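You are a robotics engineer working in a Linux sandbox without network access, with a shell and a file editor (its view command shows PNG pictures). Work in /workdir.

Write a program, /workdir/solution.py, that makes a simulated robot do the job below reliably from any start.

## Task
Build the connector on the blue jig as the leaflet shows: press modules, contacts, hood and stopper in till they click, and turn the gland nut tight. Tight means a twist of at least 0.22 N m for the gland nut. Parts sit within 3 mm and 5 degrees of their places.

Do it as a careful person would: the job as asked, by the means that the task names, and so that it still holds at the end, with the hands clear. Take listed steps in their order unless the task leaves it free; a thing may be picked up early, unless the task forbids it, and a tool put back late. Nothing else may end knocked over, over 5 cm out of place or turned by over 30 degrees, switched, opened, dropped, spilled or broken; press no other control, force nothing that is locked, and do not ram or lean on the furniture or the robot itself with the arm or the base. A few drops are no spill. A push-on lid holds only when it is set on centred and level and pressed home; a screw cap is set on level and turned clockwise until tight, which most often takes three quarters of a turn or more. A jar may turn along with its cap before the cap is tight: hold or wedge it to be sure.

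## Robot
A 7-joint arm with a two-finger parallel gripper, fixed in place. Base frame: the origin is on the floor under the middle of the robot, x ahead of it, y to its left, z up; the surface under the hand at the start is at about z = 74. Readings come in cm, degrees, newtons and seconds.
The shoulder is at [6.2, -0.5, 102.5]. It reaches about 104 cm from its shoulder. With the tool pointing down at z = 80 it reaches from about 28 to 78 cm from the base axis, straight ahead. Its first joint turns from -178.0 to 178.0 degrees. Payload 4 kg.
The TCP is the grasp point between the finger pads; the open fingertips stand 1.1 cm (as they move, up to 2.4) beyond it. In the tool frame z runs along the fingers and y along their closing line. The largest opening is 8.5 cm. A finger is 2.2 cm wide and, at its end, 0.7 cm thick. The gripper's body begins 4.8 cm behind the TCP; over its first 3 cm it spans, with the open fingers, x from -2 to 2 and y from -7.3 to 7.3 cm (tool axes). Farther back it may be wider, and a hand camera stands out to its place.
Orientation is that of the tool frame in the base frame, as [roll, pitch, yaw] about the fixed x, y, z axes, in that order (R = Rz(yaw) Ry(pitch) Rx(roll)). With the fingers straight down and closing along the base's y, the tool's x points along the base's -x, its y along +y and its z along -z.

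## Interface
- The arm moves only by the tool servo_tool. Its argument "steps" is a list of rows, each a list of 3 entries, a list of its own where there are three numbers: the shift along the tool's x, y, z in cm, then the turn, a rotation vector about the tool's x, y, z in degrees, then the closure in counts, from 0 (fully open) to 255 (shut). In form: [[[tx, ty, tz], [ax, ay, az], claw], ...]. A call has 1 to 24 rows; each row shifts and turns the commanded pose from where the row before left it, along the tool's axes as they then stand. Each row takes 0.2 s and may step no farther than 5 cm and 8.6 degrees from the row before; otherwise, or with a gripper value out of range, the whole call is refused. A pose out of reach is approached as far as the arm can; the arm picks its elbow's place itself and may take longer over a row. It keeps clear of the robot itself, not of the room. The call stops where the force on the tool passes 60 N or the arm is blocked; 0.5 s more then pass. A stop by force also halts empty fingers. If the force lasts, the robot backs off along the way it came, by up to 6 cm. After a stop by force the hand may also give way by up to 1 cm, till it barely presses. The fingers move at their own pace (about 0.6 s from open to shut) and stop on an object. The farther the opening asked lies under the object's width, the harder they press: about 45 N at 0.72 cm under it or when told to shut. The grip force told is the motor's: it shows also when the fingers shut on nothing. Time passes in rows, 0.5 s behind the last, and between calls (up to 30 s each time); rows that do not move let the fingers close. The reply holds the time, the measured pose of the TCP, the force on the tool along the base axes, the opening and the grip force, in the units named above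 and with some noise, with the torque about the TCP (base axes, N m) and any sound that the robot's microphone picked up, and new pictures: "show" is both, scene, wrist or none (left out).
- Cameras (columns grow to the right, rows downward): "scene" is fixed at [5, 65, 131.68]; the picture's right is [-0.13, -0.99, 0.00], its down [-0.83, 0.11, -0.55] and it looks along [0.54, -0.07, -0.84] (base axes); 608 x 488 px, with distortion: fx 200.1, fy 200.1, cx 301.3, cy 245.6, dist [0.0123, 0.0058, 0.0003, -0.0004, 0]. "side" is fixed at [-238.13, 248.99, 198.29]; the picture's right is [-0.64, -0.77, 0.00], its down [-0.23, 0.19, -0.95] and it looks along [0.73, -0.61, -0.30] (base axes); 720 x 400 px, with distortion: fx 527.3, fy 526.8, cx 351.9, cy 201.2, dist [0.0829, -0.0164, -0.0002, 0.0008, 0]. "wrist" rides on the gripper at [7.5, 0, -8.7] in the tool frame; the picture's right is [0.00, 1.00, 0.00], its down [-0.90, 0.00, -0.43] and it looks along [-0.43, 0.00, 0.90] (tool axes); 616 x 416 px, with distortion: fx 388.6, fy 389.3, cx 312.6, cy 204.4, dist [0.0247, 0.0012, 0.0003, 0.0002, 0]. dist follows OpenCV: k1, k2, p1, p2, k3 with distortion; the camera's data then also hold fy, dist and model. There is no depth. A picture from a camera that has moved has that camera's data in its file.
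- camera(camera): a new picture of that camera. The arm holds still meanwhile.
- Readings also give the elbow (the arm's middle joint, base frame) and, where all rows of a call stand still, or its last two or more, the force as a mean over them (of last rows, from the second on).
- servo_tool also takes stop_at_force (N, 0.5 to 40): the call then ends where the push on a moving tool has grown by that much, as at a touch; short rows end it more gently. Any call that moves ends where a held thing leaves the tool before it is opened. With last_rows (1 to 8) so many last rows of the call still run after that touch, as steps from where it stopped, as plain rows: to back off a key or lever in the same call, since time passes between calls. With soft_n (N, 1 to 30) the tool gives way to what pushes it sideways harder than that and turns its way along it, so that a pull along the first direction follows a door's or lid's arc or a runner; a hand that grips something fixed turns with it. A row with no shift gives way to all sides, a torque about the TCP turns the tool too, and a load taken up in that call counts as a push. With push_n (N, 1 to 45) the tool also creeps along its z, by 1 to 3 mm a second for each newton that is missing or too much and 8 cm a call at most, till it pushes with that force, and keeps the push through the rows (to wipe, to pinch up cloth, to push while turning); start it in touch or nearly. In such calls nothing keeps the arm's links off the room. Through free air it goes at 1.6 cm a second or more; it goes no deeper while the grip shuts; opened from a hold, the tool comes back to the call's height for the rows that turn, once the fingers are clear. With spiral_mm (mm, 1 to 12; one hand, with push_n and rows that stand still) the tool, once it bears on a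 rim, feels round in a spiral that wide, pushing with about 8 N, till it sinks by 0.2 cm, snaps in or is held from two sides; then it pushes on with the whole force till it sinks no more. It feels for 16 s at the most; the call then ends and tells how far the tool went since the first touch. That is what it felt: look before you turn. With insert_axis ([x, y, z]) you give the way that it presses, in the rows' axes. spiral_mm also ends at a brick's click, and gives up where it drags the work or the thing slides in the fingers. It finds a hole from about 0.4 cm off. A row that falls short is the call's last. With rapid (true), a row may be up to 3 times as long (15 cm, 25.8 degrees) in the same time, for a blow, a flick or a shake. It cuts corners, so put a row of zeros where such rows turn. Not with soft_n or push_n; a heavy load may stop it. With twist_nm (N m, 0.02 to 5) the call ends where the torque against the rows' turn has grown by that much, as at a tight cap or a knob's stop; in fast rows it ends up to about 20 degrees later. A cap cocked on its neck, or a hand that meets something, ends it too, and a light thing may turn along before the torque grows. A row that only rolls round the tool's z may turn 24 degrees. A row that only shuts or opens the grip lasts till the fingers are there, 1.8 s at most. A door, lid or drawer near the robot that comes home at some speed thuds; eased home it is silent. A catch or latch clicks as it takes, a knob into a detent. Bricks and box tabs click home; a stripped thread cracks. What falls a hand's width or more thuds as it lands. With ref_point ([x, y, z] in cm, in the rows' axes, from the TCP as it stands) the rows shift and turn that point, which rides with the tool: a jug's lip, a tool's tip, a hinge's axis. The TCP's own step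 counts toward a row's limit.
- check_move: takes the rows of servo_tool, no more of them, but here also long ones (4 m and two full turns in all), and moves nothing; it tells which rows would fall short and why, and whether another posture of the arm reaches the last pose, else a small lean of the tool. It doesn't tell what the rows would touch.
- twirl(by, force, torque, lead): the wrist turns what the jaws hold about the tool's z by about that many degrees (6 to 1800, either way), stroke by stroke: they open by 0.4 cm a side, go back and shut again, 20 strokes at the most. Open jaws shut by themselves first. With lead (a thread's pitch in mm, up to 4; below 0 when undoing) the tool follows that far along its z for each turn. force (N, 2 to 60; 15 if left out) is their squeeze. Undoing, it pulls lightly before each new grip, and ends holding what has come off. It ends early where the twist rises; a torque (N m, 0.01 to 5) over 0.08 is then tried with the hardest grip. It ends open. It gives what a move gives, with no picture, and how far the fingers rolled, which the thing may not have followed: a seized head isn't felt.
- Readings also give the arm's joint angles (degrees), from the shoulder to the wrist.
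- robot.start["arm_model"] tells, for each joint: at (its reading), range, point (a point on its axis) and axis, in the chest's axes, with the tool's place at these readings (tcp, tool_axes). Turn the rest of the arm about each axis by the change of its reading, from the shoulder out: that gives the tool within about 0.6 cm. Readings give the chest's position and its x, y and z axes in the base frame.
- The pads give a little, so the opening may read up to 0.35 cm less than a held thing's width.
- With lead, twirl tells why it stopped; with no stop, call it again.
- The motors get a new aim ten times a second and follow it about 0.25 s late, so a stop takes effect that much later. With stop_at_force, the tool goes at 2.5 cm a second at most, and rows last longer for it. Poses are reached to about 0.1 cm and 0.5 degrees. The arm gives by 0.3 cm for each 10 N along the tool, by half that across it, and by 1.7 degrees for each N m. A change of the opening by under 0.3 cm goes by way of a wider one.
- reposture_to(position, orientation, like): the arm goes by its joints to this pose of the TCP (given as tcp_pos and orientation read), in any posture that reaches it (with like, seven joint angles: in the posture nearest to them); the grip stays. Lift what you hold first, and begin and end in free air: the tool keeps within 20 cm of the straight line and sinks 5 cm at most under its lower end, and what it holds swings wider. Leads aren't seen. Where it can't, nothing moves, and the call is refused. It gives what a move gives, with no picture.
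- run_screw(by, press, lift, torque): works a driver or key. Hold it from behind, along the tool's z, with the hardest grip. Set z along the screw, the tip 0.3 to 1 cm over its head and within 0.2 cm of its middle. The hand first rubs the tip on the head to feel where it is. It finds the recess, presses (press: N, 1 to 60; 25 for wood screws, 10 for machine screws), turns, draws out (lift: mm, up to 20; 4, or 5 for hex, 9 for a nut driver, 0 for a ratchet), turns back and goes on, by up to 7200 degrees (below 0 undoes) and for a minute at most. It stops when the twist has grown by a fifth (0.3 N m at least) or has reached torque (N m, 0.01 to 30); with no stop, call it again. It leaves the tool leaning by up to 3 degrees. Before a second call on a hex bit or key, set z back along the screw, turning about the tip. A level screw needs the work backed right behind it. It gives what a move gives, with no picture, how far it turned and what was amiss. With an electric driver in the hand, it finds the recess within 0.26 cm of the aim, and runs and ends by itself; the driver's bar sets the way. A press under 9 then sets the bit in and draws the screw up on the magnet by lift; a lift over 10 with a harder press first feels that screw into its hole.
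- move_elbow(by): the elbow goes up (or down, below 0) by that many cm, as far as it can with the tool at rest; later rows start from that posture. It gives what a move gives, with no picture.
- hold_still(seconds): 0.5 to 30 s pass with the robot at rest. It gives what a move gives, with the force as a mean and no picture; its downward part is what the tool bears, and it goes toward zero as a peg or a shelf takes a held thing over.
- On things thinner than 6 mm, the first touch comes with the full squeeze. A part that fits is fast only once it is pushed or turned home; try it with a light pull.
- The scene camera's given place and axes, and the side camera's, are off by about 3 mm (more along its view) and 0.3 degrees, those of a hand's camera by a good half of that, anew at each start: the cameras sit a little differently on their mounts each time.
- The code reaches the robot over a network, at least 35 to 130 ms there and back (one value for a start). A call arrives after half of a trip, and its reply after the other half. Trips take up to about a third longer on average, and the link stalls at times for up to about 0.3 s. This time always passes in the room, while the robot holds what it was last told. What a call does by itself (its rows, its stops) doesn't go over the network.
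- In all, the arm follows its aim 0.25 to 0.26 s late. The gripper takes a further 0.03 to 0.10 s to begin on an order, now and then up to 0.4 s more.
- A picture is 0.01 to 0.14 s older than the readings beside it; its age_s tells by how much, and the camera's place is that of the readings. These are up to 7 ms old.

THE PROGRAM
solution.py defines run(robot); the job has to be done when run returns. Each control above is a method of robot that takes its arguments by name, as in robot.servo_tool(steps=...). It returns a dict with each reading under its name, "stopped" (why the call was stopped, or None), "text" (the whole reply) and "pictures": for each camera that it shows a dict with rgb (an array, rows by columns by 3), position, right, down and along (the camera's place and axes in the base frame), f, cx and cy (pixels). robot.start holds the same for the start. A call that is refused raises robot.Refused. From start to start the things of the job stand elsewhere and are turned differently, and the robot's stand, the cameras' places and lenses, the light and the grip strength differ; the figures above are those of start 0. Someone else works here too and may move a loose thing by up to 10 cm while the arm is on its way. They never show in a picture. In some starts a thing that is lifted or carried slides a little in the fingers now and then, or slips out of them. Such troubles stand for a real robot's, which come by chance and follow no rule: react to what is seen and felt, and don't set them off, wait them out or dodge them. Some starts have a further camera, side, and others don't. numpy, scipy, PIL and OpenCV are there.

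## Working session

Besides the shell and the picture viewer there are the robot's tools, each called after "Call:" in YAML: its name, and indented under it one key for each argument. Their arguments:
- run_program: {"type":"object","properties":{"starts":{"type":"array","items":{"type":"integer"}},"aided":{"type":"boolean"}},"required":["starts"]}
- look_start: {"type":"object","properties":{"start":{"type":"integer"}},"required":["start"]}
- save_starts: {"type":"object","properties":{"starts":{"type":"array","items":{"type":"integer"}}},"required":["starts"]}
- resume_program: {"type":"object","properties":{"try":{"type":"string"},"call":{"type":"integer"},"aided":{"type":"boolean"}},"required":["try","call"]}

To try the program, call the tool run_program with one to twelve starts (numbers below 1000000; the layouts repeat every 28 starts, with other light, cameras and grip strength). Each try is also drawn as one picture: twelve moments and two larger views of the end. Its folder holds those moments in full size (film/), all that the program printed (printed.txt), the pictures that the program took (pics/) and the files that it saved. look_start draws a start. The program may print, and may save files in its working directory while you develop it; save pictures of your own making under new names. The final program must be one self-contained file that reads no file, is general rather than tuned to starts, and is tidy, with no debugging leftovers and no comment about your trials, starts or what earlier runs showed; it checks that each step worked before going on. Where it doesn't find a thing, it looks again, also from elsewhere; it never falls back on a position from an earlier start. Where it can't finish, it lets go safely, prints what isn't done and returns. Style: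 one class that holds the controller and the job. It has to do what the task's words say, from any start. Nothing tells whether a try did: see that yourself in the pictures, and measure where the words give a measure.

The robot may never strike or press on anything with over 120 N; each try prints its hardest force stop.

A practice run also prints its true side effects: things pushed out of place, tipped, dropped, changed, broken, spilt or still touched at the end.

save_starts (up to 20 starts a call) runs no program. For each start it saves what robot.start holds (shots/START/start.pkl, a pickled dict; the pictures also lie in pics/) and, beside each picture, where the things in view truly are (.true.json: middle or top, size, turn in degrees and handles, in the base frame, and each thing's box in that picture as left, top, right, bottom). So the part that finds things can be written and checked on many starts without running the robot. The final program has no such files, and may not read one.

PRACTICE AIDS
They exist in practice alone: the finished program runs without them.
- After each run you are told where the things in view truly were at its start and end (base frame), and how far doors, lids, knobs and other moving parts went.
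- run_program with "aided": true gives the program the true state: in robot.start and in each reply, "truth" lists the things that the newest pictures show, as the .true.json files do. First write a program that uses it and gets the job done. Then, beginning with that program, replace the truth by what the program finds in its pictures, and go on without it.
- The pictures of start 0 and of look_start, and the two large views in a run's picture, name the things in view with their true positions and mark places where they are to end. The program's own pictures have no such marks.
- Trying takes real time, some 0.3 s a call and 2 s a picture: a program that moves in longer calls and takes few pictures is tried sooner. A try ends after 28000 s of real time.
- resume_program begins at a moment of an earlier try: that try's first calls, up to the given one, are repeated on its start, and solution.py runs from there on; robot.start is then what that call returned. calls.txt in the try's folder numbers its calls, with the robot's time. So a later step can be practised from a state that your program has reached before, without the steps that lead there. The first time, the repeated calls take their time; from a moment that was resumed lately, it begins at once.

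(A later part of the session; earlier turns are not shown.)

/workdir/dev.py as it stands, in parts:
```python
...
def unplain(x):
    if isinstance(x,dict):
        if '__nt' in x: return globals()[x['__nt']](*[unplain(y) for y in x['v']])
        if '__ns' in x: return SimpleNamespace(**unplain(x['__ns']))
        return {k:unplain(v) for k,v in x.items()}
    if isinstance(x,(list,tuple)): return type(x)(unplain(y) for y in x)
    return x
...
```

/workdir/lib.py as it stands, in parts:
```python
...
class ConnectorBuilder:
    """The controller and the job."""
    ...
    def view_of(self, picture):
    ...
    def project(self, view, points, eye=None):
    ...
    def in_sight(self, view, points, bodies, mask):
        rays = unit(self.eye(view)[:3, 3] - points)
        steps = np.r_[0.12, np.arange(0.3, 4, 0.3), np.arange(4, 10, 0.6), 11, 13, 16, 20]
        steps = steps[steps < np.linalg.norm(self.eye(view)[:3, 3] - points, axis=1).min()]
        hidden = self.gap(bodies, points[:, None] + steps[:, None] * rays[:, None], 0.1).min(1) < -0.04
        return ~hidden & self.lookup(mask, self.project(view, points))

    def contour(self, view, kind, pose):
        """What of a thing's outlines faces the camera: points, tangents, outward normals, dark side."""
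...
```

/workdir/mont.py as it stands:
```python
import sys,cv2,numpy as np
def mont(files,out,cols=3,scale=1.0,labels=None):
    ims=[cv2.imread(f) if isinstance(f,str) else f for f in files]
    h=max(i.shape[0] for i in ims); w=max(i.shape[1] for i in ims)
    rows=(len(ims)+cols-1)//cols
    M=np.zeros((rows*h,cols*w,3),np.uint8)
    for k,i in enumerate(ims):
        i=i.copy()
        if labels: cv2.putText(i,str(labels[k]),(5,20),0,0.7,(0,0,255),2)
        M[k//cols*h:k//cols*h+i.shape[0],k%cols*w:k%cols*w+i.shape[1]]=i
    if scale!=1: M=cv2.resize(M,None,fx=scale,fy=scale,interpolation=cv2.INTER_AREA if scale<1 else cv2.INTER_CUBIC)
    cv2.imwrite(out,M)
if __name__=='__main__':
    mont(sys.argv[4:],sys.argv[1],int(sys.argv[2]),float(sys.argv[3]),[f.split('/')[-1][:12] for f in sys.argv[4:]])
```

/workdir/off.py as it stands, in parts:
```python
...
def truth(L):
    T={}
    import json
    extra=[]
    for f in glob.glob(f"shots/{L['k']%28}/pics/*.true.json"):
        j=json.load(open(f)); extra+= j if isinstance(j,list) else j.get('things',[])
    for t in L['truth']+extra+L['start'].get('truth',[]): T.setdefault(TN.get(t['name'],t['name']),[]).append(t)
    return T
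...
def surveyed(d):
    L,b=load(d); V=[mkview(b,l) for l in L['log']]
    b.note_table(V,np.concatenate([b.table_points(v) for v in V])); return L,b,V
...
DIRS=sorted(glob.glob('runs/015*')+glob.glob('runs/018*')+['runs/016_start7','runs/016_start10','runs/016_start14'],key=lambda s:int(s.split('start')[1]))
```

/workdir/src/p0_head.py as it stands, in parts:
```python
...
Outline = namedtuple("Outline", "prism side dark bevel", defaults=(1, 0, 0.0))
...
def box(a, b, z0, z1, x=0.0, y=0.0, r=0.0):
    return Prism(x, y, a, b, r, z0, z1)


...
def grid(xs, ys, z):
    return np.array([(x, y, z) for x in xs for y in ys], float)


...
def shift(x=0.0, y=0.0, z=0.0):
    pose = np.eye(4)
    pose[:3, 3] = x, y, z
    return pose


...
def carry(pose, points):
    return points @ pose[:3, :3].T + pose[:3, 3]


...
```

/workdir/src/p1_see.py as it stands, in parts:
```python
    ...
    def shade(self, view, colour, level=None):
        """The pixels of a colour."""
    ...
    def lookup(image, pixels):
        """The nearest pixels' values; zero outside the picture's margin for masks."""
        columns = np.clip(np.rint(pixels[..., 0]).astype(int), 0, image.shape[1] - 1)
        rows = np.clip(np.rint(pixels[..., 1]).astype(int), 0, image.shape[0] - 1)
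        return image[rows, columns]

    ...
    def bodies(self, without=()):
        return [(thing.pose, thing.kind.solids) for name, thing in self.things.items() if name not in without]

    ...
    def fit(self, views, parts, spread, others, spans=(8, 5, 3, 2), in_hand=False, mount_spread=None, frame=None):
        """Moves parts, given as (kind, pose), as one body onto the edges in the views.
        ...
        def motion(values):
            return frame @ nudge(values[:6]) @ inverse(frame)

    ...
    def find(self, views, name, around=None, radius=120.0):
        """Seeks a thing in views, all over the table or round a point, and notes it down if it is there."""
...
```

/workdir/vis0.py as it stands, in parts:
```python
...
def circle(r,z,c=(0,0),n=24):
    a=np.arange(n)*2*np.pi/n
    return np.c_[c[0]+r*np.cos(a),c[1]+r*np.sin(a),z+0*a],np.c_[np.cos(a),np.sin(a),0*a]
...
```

```bash
cd /workdir; grep -v '^  #' runs/019_start2/trace.txt | cut -c1-190; grep -n -A42 'CK 14' runs/019_start2/trace.txt | grep '#' | cut -c1-190
```

```text
 pic 0  overlook<sweep
 pic 1  overlook<sweep
 pic 2  overlook<sweep
 pic 3  overlook<sweep
 pic 4  overlook<sweep
 find leaflet True 0.72 0.65 [47.71 33.67 74.46]
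 find jig True 0.86 0.81 [30.61 33.21 75.4 ] err [0.01 0.31 0.  ] yaw 0.2 tilt 0.0/0
 find hood True 0.76 0.82 [77.61 15.57 79.66] err [ 0.31  0.07 -0.54] yaw -0.1 tilt 0.7/0
 find housing True 0.63 0.84 [72.48  8.58 77.64] err [ 0.28  0.08 -0.46] yaw -0.1 tilt 0.7/0
 find gasket True 0.61 0.77 [67.38  1.61 76.55] err [0.18 0.01 0.05] yaw 0.0 tilt 0.0/0
 find orange True 0.67 0.74 [28.99 65.64 79.  ] err [-0.01  0.04  0.  ] yaw 2.1 tilt 0.0/0
 find white True 0.68 0.69 [25.04 69.87 79.  ] err [0.04 0.07 0.  ] yaw -1.3 tilt 0.0/0
 find blue True 0.66 0.61 [35.37 58.22 79.  ] err [0.07 0.12 0.  ] yaw -0.5 tilt 0.0/0
 find green True 0.63 0.62 [28.53 55.66 79.  ] err [0.13 0.16 0.  ] yaw -0.8 tilt 0.0/0
 find block False 
 find rest True 0.47 0.59 [72.69  8.82 75.1 ]
 find nut True 0.66 0.54 [26.33 60.56 78.  ] err [0.13 0.06 0.  ] yaw -0.0 tilt 0.0/0
 find grommet True 0.54 0.65 [21.17 66.56 78.05]
 find stopper True 0.66 0.71 [11.31 41.59 75.3 ]
 pic 5  look_at<locate
 find jig True 0.75 0.62 [30.75 33.13 75.4 ] err [0.15 0.23 0.  ] yaw 0.1 tilt 0.0/0
 pic 6  look_at<calibrate
 pic 7  look_at<calibrate
 pic 8  look_at<calibrate
 pic 9  look_at<calibrate
 calib (np.float64(0.88), np.float64(1.0), array([-0.25, -0.1 , -0.12,  0.  ,  0.  , -0.13])) mount [ 7.56 -0.09 -9.08] [-0.03  0.2   0.11] z 73.88 [30.54 32.96 75.28] err [-0.06  0.06 -0.12
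 find leaflet True 0.70 0.44 [47.65 33.3  73.94]
 find hood True 0.81 0.82 [77.37 15.36 80.11] err [ 0.07 -0.14 -0.09] yaw -0.2 tilt 0.0/0
 find housing True 0.76 0.80 [72.26  8.4  77.98] err [ 0.06 -0.1  -0.12] yaw -0.1 tilt 0.0/0
 find gasket True 0.80 0.83 [67.25  1.43 76.43]
 find orange True 0.68 0.87 [29.08 65.53 78.88] err [ 0.08 -0.07 -0.12] yaw 0.9 tilt 0.0/0
 find white True 0.68 0.82 [25.12 69.84 78.88] err [ 0.12  0.04 -0.12] yaw 1.1 tilt 0.0/0
 find blue True 0.70 0.78 [35.4  58.07 78.88] err [ 0.1  -0.03 -0.12] yaw 0.3 tilt 0.0/0
 find green True 0.70 0.69 [28.49 55.51 78.88] err [ 0.09  0.01 -0.12] yaw -1.5 tilt 0.0/0
 find rest True 0.48 0.59 [72.61  8.78 74.98]
 find nut True 0.69 0.59 [26.35 60.55 77.88] err [ 0.15  0.05 -0.12] yaw -0.0 tilt 0.0/0
 find grommet True 0.57 0.94 [21.24 66.38 77.93]
 find stopper True 0.67 0.82 [11.26 41.42 75.18]
== CK 16 call 23 t=77.6 cpu=58
 pic 10 housing look_at<locate
 find housing True 0.74 0.88 [72.23  8.59 77.98] err [ 0.03  0.09 -0.12] yaw -0.1 tilt 0.0/0
 plan housing Hold(width=4.36, low=2.6, yaws=(0, 180)) yaw 180 lean 0 cost 0.39
 pic 11 housing pick<fit_part
 track housing True (np.float64(0.79), np.float64(0.64), array([-0.06,  0.06,  0.  ,  0.  ,  0.  , -0.02])) [72.23  8.51 77.98] err [ 0.03  0.01 -0.12] yaw -0.1 tilt 0.0/0
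 pic 12 housing check_hold<check_hold
 hold (np.float64(0.88), np.float64(0.41), array([-0.04, -0.05, -0.08,  0.  ,  0.68,  0.  ])) [30.56 32.91 80.42] err [ 0.06  0.01 -0.08] yaw 0.1 tilt 0.9/0
 pic 13 housing measure_assembly<bring
 track jig True (np.float64(0.58), np.float64(0.63), array([-0.13, -0.06,  0.  ,  0.  ,  0.  ,  0.04])) [30.44 32.86 75.28] err [-0.16 -0.04 -0.12] yaw 0.1 tilt 0.0/0
 pic 14 housing check_hold<check_hold
 hold (np.float64(0.89), np.float64(0.42), array([-0.01,  0.  ,  0.03,  0.  ,  0.14,  0.  ])) [30.51 33.   80.23] err [ 0.01 -0.   -0.07] yaw 0.1 tilt 0.8/0
 inserted left 0.05 clicked False
== CK 15 call 52 t=138.7 cpu=61
 pic 15 gasket look_at<locate
 find gasket True 0.71 0.86 [67.25  1.56 76.43] err [ 0.05 -0.04 -0.07] yaw -0.2 tilt 0.0/0
 plan gasket Hold(width=5.62, low=-0.1, yaws=(0, 180)) yaw 180 lean 0 cost 0.36
 pic 16 gasket pick<fit_part
 track gasket False (np.float64(0.48), np.float64(1.0), array([ 0.08,  0.02,  0.  ,  0.  ,  0.  , -0.06])) [67.25  1.56 76.43] err [ 0.05 -0.04 -0.07] yaw -0.2 tilt 0.0/0
 pic 17 gasket look_at<locate
 find gasket True 0.72 0.87 [67.2   1.57 76.43] err [-0.   -0.03 -0.07] yaw -0.1 tilt 0.0/0
 plan gasket Hold(width=5.62, low=-0.1, yaws=(0, 180)) yaw 180 lean 0 cost 0.36
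 pic 18 gasket pick<fit_part
 track gasket True (np.float64(0.62), np.float64(1.0), array([ 0.02, -0.01,  0.  ,  0.  ,  0.  , -0.1 ])) [67.18  1.58 76.43] err [-0.02 -0.02 -0.07] yaw -0.2 tilt 0.0/0
 pic 19 gasket check_hold<check_hold
 hold (np.float64(0.91), np.float64(0.82), array([ 0.05, -0.04, -0.2 ,  0.  , -0.08,  0.  ])) [30.51 32.93 81.24] err [0.01 0.03 0.14] yaw 0.2 tilt 0.1/0
 pic 20 gasket measure_assembly<bring
 track jig False (np.float64(0.91), np.float64(0.54), array([ 0.15,  0.02,  0.  ,  0.  ,  0.  , -0.14])) [30.44 32.86 75.28] err [-0.06 -0.04 -0.12] yaw 0.1 tilt 0.0/0
 pic 21 gasket measure_assembly<bring
 track jig True (np.float64(0.81), np.float64(0.49), array([ 0.05, -0.03,  0.  ,  0.  ,  0.  ,  0.06])) [30.49 32.84 75.28] err [-0.01 -0.06 -0.12] yaw 0.1 tilt 0.0/0
 pic 22 gasket check_hold<check_hold
 hold (np.float64(0.84), np.float64(0.82), array([ 0.06,  0.  , -0.01,  0.  , -0.23,  0.  ])) [30.58 32.63 81.37] err [0.08 0.03 0.07] yaw -0.0 tilt 0.4/0
 inserted left 0.24 clicked False
== CK 14 call 87 t=188.7 cpu=66
 pic 23 orange look_at<locate
 find orange True 0.60 1.00 [28.95 65.57 78.88] err [-0.05 -0.03 -0.12] yaw -0.5 tilt 0.0/0
 plan orange Hold(width=3.64, low=3.35, yaws=(0, 180)) yaw 0 lean 0 cost 0.30
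 pic 24 orange pick<fit_part
 track orange True (np.float64(0.83), np.float64(1.0), array([-0.  ,  0.03,  0.  ,  0.  ,  0.  , -1.1 ])) [28.93 65.57 78.88] err [-0.07 -0.03 -0.12] yaw -1.6 tilt 0.0/0
 pic 25 orange check_hold<check_hold
 hold (np.float64(0.68), np.float64(0.81), array([ 0.15, -0.06,  0.36,  0.  , -0.12,  0.  ])) [26.2  31.51 82.94] err [-0.    0.11  0.24] yaw 0.1 tilt 0.2/0
 track jig True (np.float64(0.72), np.float64(0.28), array([ 0.02,  0.09,  0.  ,  0.  ,  0.  , -0.07])) [30.48 32.93 75.28] err [-0.02  0.03 -0.12] yaw 0.0 tilt 0.0/0
 inserted left 0.39 clicked True
== CK 13 call 107 t=220.0 cpu=68
 pic 26 white look_at<locate
 find white True 0.60 1.00 [24.94 69.81 78.88] err [-0.06  0.01 -0.12] yaw -0.1 tilt 0.0/0
 plan white Hold(width=3.64, low=3.35, yaws=(0, 180)) yaw 0 lean 8 cost 1.46
 pic 27 white pick<fit_part
 track white True (np.float64(0.91), np.float64(1.0), array([-0.03,  0.02,  0.  ,  0.  ,  0.  , -0.33])) [24.95 69.78 78.88] err [-0.05 -0.02 -0.12] yaw -0.4 tilt 0.0/0
 pic 28 white check_hold<check_hold
 hold (np.float64(0.56), np.float64(0.83), array([ 0.03, -0.02,  0.27,  0.  , -0.1 ,  0.  ])) [29.06 32.46 84.16] err [0.06 0.06 0.96] yaw 0.1 tilt 0.0/4
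 track jig True (np.float64(0.7), np.float64(0.28), array([ 0.05,  0.  ,  0.  ,  0.  ,  0.  , -0.02])) [30.53 32.95 75.28] err [ 0.03  0.05 -0.12] yaw 0.0 tilt 0.0/0
 inserted left 0.96 clicked True
== CK 12 call 131 t=255.5 cpu=70
 pic 29 blue look_at<locate
 find blue True 0.60 1.00 [35.24 58.1  78.88] err [-0.06  0.   -0.12] yaw -0.3 tilt 0.0/0
 plan blue Hold(width=3.64, low=3.35, yaws=(0, 180)) yaw 0 lean 0 cost 0.51
 pic 30 blue pick<fit_part
 track blue True (np.float64(0.87), np.float64(1.0), array([-0.02,  0.01,  0.  ,  0.  ,  0.  ,  0.13])) [35.25 58.08 78.88] err [-0.05 -0.02 -0.12] yaw -0.2 tilt 0.0/0
 pic 31 blue check_hold<check_hold
 hold (np.float64(0.96), np.float64(0.77), array([-0.05, -0.05,  0.02,  0.  , -0.6 ,  0.  ])) [32.04 33.3  84.64] err [-0.06  0.   -0.16] yaw 0.0 tilt 0.8/0
 track jig True (np.float64(0.62), np.float64(0.26), array([-0.05,  0.03,  0.  ,  0.  ,  0.  , -0.1 ])) [30.47 32.96 75.28] err [-0.03  0.06 -0.12] yaw -0.1 tilt 0.0/0
 inserted left 0.09 clicked True
== CK 11 call 155 t=297.0 cpu=73
 pic 32 green look_at<locate
 find green True 0.60 0.98 [28.34 55.47 78.88] err [-0.06 -0.03 -0.12] yaw -0.1 tilt 0.0/0
 plan green Hold(width=3.64, low=3.35, yaws=(0, 180)) yaw 0 lean 0 cost 0.28
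 pic 33 green pick<fit_part
 track green True (np.float64(0.88), np.float64(1.0), array([-0.01,  0.06,  0.  ,  0.  ,  0.  , -0.54])) [28.29 55.51 78.88] err [-0.11  0.01 -0.12] yaw -0.7 tilt 0.0/0
 pic 34 green check_hold<check_hold
 hold (np.float64(0.96), np.float64(0.77), array([ 0.01, -0.04,  0.03,  0.  , -0.59,  0.  ])) [34.76 34.54 84.62] err [-0.04  0.04 -0.18] yaw 0.1 tilt 0.5/0
 track jig True (np.float64(0.66), np.float64(0.3), array([-0.04, -0.01,  0.  ,  0.  ,  0.  , -0.03])) [30.43 32.93 75.28] err [-0.07  0.03 -0.12] yaw -0.1 tilt 0.0/0
 inserted left 0.01 clicked True
== CK 10 call 175 t=327.3 cpu=74
 pic 35 contact overlook<sweep
 pic 36 contact overlook<sweep
 pic 37 contact overlook<sweep
 pic 38 contact overlook<sweep
 pic 39 contact overlook<sweep
 find block True 0.33 0.48 [ 58.99 -30.73  75.23]
 pic 40 contact look_at<locate
 find block False 
 pic 41 contact look_at<find_contacts
 pic 42 contact look_at<find_contacts
 find contact 0 False 
137-  #88 servo 14  p[27.9, 61.61, 91.95] f[0.7, -0.2, 0.0] tq0.0 w6.24 j3 12.9 j7 8.5   
141-  #90 servo 6  p[28.86, 65.69, 85.87] f[0.0, -0.2, -0.9] tq0.0 w5.0 j3 10.1 j7 23.0   
144-  #92 servo 2  p[28.95, 65.56, 84.69] f[-0.7, 0.2, 1.1] tq0.02 w5.0 j3 10.1 j7 22.0   
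145-  #93 servo 1  p[28.97, 65.63, 83.89] f[0.4, -0.8, 0.3] tq-0.02 w5.0 j3 10.0 j7 22.0   
146-  #94 servo 1  p[28.88, 65.63, 83.91] f[1.3, 0.1, -0.4] tq-0.02 w5.0 j3 10.0 j7 22.0   
147-  #95 servo 1  p[28.89, 65.47, 83.84] f[0.9, -0.1, 0.1] tq-0.03 w5.0 j3 10.0 j7 22.1   
148-  #96 servo 1  p[28.98, 65.6, 83.89] f[0.0, -0.3, 0.4] tq-0.01 w5.0 j3 10.0 j7 22.0   
149-  #97 servo 5 {'stop_at_force': 6} p[28.97, 65.59, 82.25] f[-0.7, -0.2, 1.3] tq0.0 w5.0 j3 9.9 j7 22.1   
150-  #98 servo 1  p[28.91, 65.58, 82.21] f[-0.3, 0.2, 0.3] tq0.0 w5.0 j3 10.1 j7 21.9   
151-  #99 servo 1  p[28.92, 65.54, 82.24] f[0.1, -0.5, 2.6] tq0.01 w3.64 j3 10.1 j7 21.9   
152-  #100 servo 3  p[28.91, 65.47, 85.26] f[0.0, -0.1, -0.6] tq-0.02 w3.64 j3 9.9 j7 21.6   
153-  #101 servo 20  p[26.09, 31.42, 86.63] f[0.4, 0.1, 0.4] tq0.01 w3.64 j3 26.4 j7 -23.3   
157-  #103 servo 1  p[25.88, 31.4, 86.05] f[-0.7, -0.4, -1.2] tq-0.02 w3.64 j3 26.0 j7 -23.1   
158-  #104 servo 1  p[25.97, 31.42, 85.39] f[-0.3, 0.2, -0.7] tq0.01 w3.64 j3 25.5 j7 -22.6   
159-  #105 servo 22 {'stop_at_force': 16} p[26.01, 31.44, 82.26] f[-0.3, -0.5, 1.7] tq-0.01 w3.64 j3 24.3 j7 -19.0 stopped in row 22: the force on the tool changed by as much as was asked; t
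160-  #106 servo 1  p[25.92, 31.54, 82.27] f[0.1, 0.3, -0.1] tq0.0 w4.31 j3 24.3 j7 -19.2   
161-  #107 servo 3  p[26.0, 31.58, 84.71] f[0.1, -1.0, 0.7] tq-0.03 w4.31 j3 26.1 j7 -21.4   
164-  #108 servo 14  p[24.22, 65.86, 92.05] f[0.6, 0.0, 0.5] tq-0.02 w4.31 j3 11.1 j7 7.1   
168-  #110 servo 11  p[25.12, 69.56, 85.98] f[0.3, 0.9, 0.2] tq-0.02 w5.06 j3 -4.0 j7 59.3   
171-  #112 servo 2  p[25.18, 69.61, 84.82] f[0.3, -0.4, -0.4] tq-0.01 w5.06 j3 -3.9 j7 59.0   
172-  #113 servo 1  p[25.12, 69.53, 84.08] f[-0.5, 0.6, -0.5] tq0.01 w5.06 j3 -3.7 j7 58.8   
173-  #114 servo 6 {'stop_at_force': 6} p[25.1, 69.49, 82.3] f[0.4, 0.1, 0.6] tq-0.01 w5.06 j3 -3.8 j7 59.0   
174-  #115 servo 1  p[25.2, 69.55, 82.35] f[-0.5, -0.5, 0.1] tq-0.01 w5.06 j3 -4.1 j7 59.3   
175-  #116 servo 1  p[25.12, 69.48, 82.28] f[-0.2, -0.4, 0.5] tq0.02 w5.06 j3 -4.1 j7 59.3   
176-  #117 servo 1  p[25.21, 69.57, 82.31] f[0.3, 0.4, -0.3] tq-0.01 w5.06 j3 -4.1 j7 59.3   
177-  #118 servo 1  p[25.14, 69.52, 82.3] f[-0.5, 0.6, -0.1] tq0.01 w5.06 j3 -4.1 j7 59.3   
178-  #119 servo 1  p[25.14, 69.51, 82.32] f[-0.7, 1.1, -0.3] tq0.02 w3.65 j3 -4.1 j7 59.2   
```

```bash
cd /workdir; cat > show.py <<'E'
import sys,glob,pickle,cv2,os,types
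import numpy as np
exec(open('/workdir/lib.py').read()); exec(open('/workdir/dev.py').read())
from mont import mont
def load(d):
    d=d if '/' in d else sorted(glob.glob('runs/'+d+'*'))[-1]
    return pickle.load(open(d+'/log.pkl','rb'))['log']
def at(L,i,after=False):
    """builder in the state of picture i (after: things as at the next picture)"""
    b=ConnectorBuilder.__new__(ConnectorBuilder); b.__dict__.update(unplain(pickle.loads(L[i]['state']))); b.reading=L[i]['reading']; b.tool=L[i]['tool']
    return b,b.view_of(L[i]['pic'])
def draw(b,view,S=1,things=None):
    im=cv2.resize(view.picture['rgb'][...,::-1],None,fx=S,fy=S,interpolation=cv2.INTER_CUBIC)
    T=[(t.kind,t.pose,view.free) for t in b.things.values()] if things is None else things
    if b.held and things is None: T.append((b.held.kind,view.tool@b.held.grip,view.past_fingers))
    for k,p,m in T:
        P=b.contour(view,k,p); ok=b.in_sight(view,P[0]+.06*P[2],[(q,x.solids) for x,q,_ in T],m)
        for q in b.project(view,P[0][ok]): cv2.circle(im,(int(round((q[0]+.5)*S-.5)),int(round((q[1]+.5)*S-.5))),1,(255,0,255),-1)
    return im
if __name__=='__main__':
    L=load(sys.argv[1]); f=sys.argv[2:]; raw='raw' in f
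    sel=[i for i,l in enumerate(L) if any((x.isdigit() and int(x)==i) or (not x.isdigit() and x in l['tag']) for x in f)]
    n=len(sel); cols=1 if n==1 else 2 if n<=4 else 3; S=2.4 if n==1 else 1.5 if n<=4 else 1
    mont([draw(*at(L,i),S,[] if raw else None) for i in sel],'tmp/a.png',cols,1,[f"{i} {L[i]['tag']}" for i in sel])
E
python show.py 019 25 28 31 34 16 20
```

```text
(no output)
```

View /workdir/tmp/a.png

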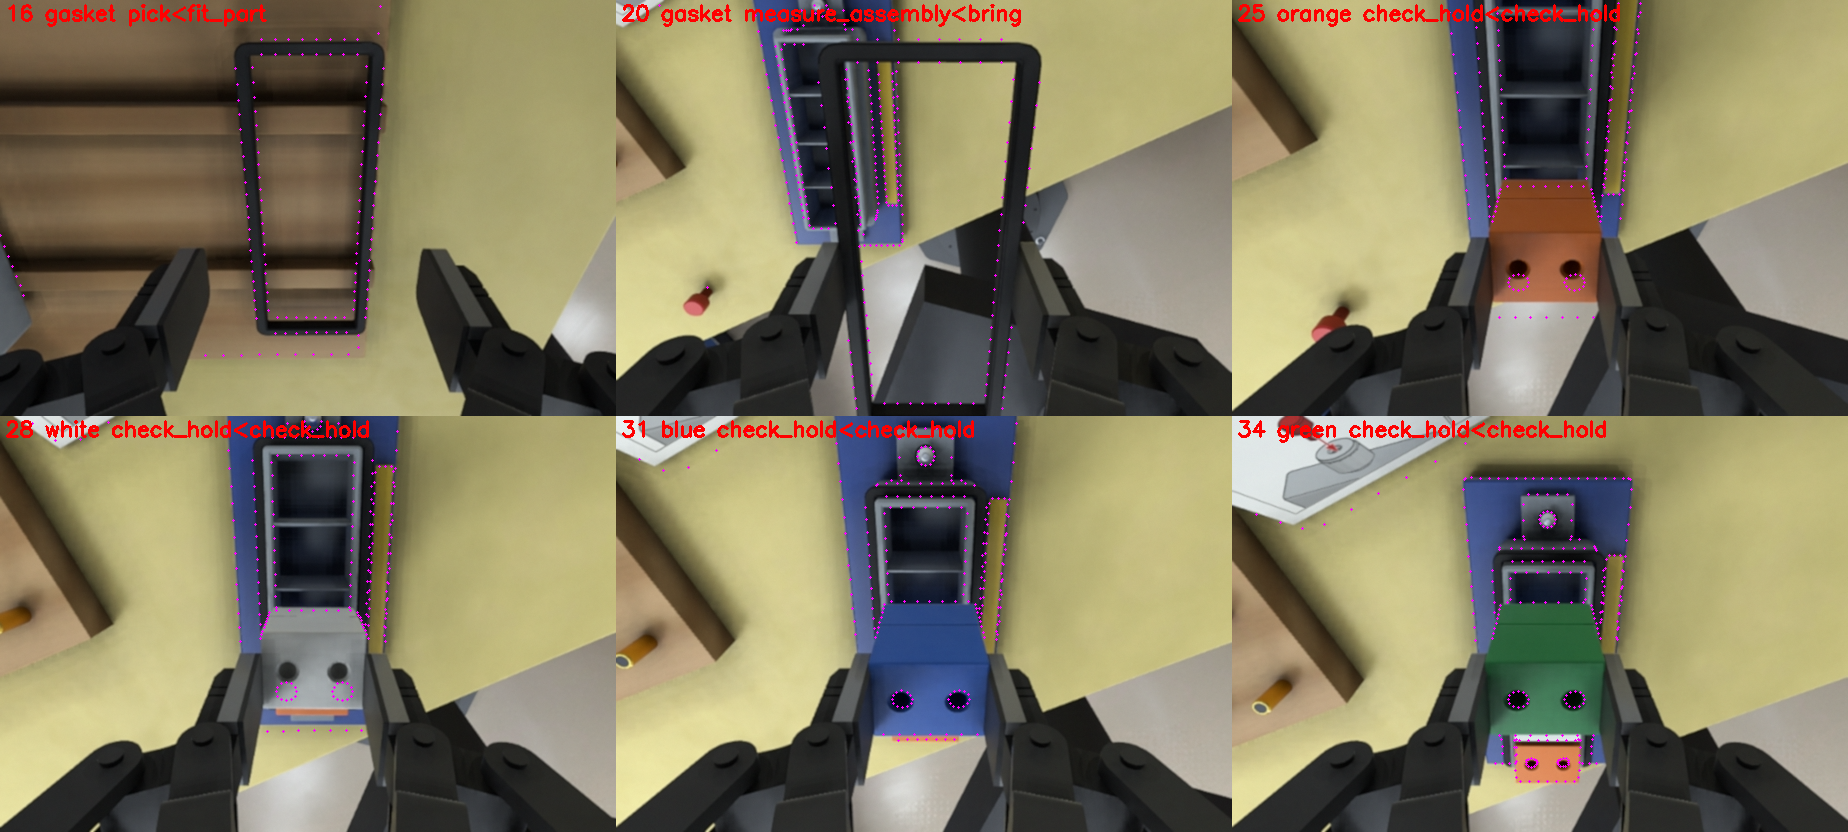

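```bash
cd /workdir; python - <<'E'
exec(open('show.py').read().split("if __name__")[0])
L=load('019'); b,_=at(L,10)
ims=[]
for i in (2,3,23):
    b.tool=L[i]['tool']; v=b.view_of(L[i]['pic']); ims.append(v.picture['rgb'][...,::-1].copy())
    m=np.dstack([b.shade(v,c) for c in ('gold','table','wood')]).astype(np.uint8)*255; ims.append(m)
    print(b.balance,v.level)
mont(ims[::2]+ims[1::2],'tmp/a.png',3,1)
E
```

```text
[1.         0.99922546 0.86134265] 157.25116
[1.         0.99922546 0.86134265] 140.66837
[1.         0.99922546 0.86134265] 135.31912
```

View /workdir/tmp/a.png

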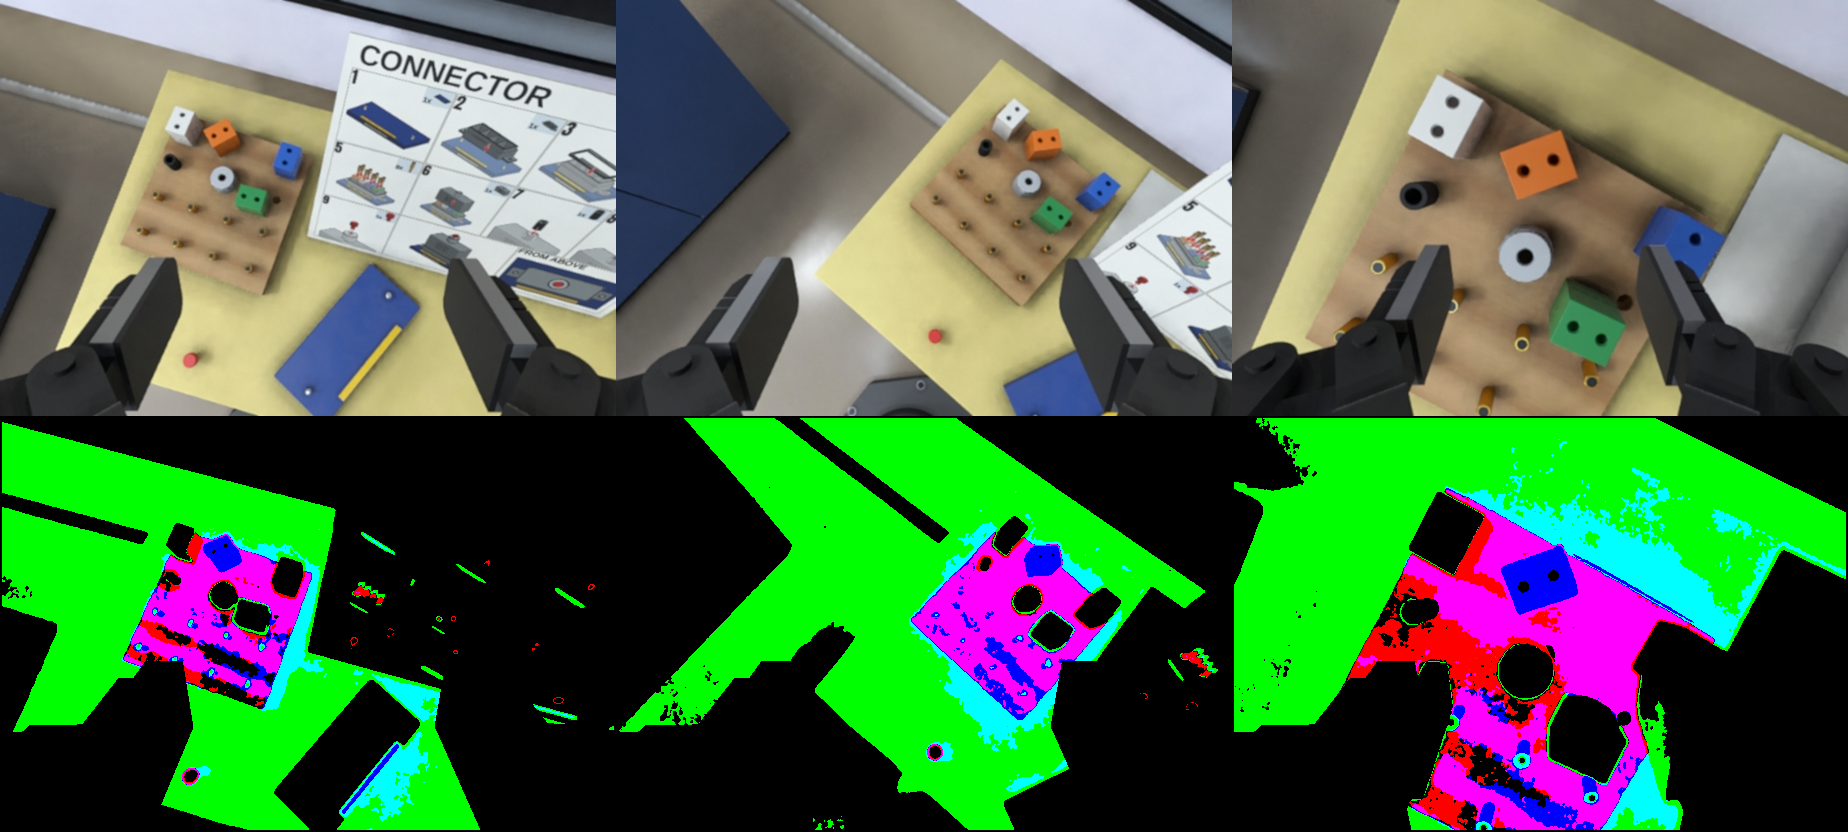

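```bash
cd /workdir; cat > t8.py <<'E'
from off import *
import colorsys
R={}
for d in DIRS:
    L,b,V=surveyed(d); T=truth(L)
    for n in ['leaflet','jig','hood','housing','gasket','orange','blue','green','white','block','rest','nut','grommet','stopper']: b.find(V,n)
    def samp(P,others):
        o=[]
        for v in V:
            ok=b.in_sight(v,P,others,v.free); o.append(np.c_[b.lookup(v.image,b.project(v,P))[ok],np.full(ok.sum(),v.level)])
        return np.concatenate(o)
    S={n:samp(carry(t.pose,t.kind.spots),b.bodies([n])) for n,t in b.things.items()}
    S['table']=samp(carry(b.table,grid(np.arange(-20,21,5),np.arange(-47,48,5),0)),b.bodies())
    S['floor']=samp(carry(b.table,grid((-26,-30,25),np.arange(-47,48,5),0)),b.bodies())
    P=S['leaflet'][:,:3]; P=P[P.sum(1)>np.median(P.sum(1))]; w=np.median(P,0); bal=w.mean()/w
    print(d,bal.round(2),b.balance.round(2),flush=True)
    R[d]=(S,bal,{n:(t.pose,t.score,t.rough) for n,t in b.things.items()})
pickle.dump(R,open('tmp/col.pkl','wb'))
E
OMP_NUM_THREADS=1 timeout 570 python t8.py | tail -20; cat > t9.py <<'E'
import pickle,numpy as np,cv2
R=pickle.load(open('tmp/col.pkl','rb'))
for mode in ('paper','none'):
  print(mode)
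  for n in ['table','floor','leaflet','jig','blue','hood','housing','nut','white','gasket','grommet','orange','green','block','rest','stopper']:
    A=[]
    for d,(S,bal,_) in R.items():
        if n in S and len(S[n]):
            h=cv2.cvtColor((S[n][None,:,:3]*(bal if mode=='paper' else 1)).astype(np.float32),cv2.COLOR_RGB2HSV)[0]; h[:,2]/=S[n][:,3]; h[h[:,0]>320,0]-=360
            A.append(np.percentile(h,[15,85],axis=0))
    A=np.array(A); print(f"{n:8s} n={len(A)} H {A[:,0,0].min():.0f}-{A[:,1,0].max():.0f} S {A[:,0,1].min():.2f}-{A[:,1,1].max():.2f} V {A[:,0,2].min():.2f}-{A[:,1,2].max():.2f}")
E
python t9.py
```

```text
runs/015_start0 [1.02 1.   0.98] [1.   1.01 0.87]
runs/018_start1 [1.02 1.01 0.98] [1.   1.03 0.89]
runs/018_start2 [1.02 0.99 0.99] [1.   1.   0.86]
runs/015_start3 [1.02 0.98 1.  ] [1.   1.01 0.9 ]
runs/018_start5 [1.01 1.   0.99] [1.   1.03 0.92]
runs/015_start6 [1.02 1.   0.98] [1.   1.01 0.89]
runs/016_start7 [0.99 1.01 1.  ] [1.   1.06 0.91]
runs/018_start8 [1. 1. 1.] [1.   1.04 0.89]
runs/015_start9 [1.03 1.01 0.97] [1.   1.02 0.86]
runs/016_start10 [1.01 1.01 0.98] [1.   1.04 0.88]
runs/016_start14 [1.09 1.   0.93] [1.   0.95 0.78]
runs/018_start16 [0.98 1.   1.02] [1.   1.06 0.97]
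runs/018_start22 [1.01 1.01 0.98] [1.   1.03 0.9 ]
runs/018_start23 [1.01 1.   1.  ] [1.   1.02 0.88]
runs/018_start24 [1.03 1.01 0.97] [1.   1.01 0.85]
runs/018_start27 [1.02 1.   0.99] [1.   1.01 0.89]
paper
table    n=16 H 32-50 S 0.35-0.42 V 0.65-1.18
floor    n=16 H 21-227 S 0.04-0.28 V 0.33-0.88
leaflet  n=16 H 15-267 S 0.00-0.19 V 0.60-1.33
jig      n=16 H 224-227 S 0.44-0.62 V 0.66-0.96
blue     n=16 H 219-223 S 0.60-0.74 V 0.88-1.12
hood     n=16 H 211-225 S 0.10-0.15 V 0.43-1.03
housing  n=16 H 199-222 S 0.05-0.13 V 0.56-0.88
nut      n=16 H 203-226 S 0.03-0.09 V 0.89-1.16
white    n=16 H 20-277 S 0.00-0.09 V 1.10-1.41
gasket   n=16 H -3-36 S 0.05-0.33 V 0.19-0.34
grommet  n=16 H -3-284 S 0.03-0.35 V 0.12-0.52
orange   n=16 H 20-25 S 0.63-0.80 V 0.99-1.33
green    n=16 H 132-142 S 0.45-0.64 V 0.65-0.95
block    n=15 H 28-33 S 0.36-0.48 V 0.55-1.05
rest     n=13 H 29-33 S 0.38-0.49 V 0.32-1.00
stopper  n=16 H -1-3 S 0.56-0.76 V 0.85-1.19
none
table    n=16 H 33-63 S 0.27-0.44 V 0.64-1.14
floor    n=16 H 16-240 S 0.03-0.29 V 0.34-0.87
leaflet  n=16 H -23-281 S 0.01-0.20 V 0.61-1.36
jig      n=16 H 223-228 S 0.44-0.67 V 0.65-1.02
blue     n=16 H 219-224 S 0.60-0.75 V 0.86-1.20
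hood     n=16 H 205-229 S 0.08-0.27 V 0.43-1.05
housing  n=16 H 183-227 S 0.04-0.24 V 0.57-0.91
nut      n=16 H 201-256 S 0.02-0.20 V 0.87-1.25
white    n=16 H 12-251 S 0.01-0.15 V 1.11-1.52
gasket   n=16 H -21-296 S 0.02-0.32 V 0.18-0.34
grommet  n=16 H -14-284 S 0.03-0.33 V 0.12-0.51
orange   n=16 H 19-26 S 0.56-0.80 V 1.02-1.22
green    n=16 H 134-149 S 0.47-0.65 V 0.66-0.95
block    n=15 H 26-38 S 0.27-0.48 V 0.54-1.00
rest     n=13 H 27-37 S 0.29-0.50 V 0.32-0.97
stopper  n=16 H -3-2 S 0.54-0.76 V 0.86-1.17
```

```bash
cd /workdir; python - <<'E'
exec(open('show.py').read().split("if __name__")[0])
L=load('019'); b,_=at(L,10); V=[]
for i in (0,1,2,3,4,5,6,7,8,9,10,29):
    b.tool=L[i]['tool']; b.reading=L[i]['reading']; V.append(b.view_of(L[i]['pic']))
t=b.things['leaflet']
for H in (29.2,29.7,30.3):
  for z in (0,0.8):
    k=t.kind._replace(outlines=[Outline(box(21,H/2,0,0,y=H/2))])
    r=b.fit(V,[(k,shift(z=z)@t.pose)],(1,1,1,2,0,2),b.bodies(['leaflet']),(14,12,8,5,3,2)); p=r.motion@shift(z=z)@t.pose
    print(H,r.match,p[:3,3].round(2),np.degrees(np.arcsin(p[2,1])),carry(p,np.array([0,H,0])).round(2))
    if H==29.7: pp=p;kk=k
mont([draw(b,V[i],1,[(kk,pp,V[i].free)]) for i in (0,1,2,5,6,8)],'tmp/a.png',3,1)
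E
```

```text
29.2 0.6961538461538461 [47.57 33.36 74.49] 59.84429364596841 [57.95 43.72 99.74]
29.2 0.7038461538461539 [47.57 33.35 74.51] 59.79297901414549 [57.96 43.73 99.75]
29.7 0.7596899224806202 [47.56 33.27 74.75] 59.095052732022054 [ 58.33  44.08 100.23]
29.7 0.751937984496124 [47.56 33.27 74.75] 59.09373581192111 [ 58.33  44.08 100.23]
30.3 0.7423076923076923 [47.62 33.43 74.26] 60.59962275047687 [ 58.18  43.9  100.66]
30.3 0.7384615384615385 [47.62 33.43 74.27] 60.600268823324214 [ 58.18  43.9  100.66]
```

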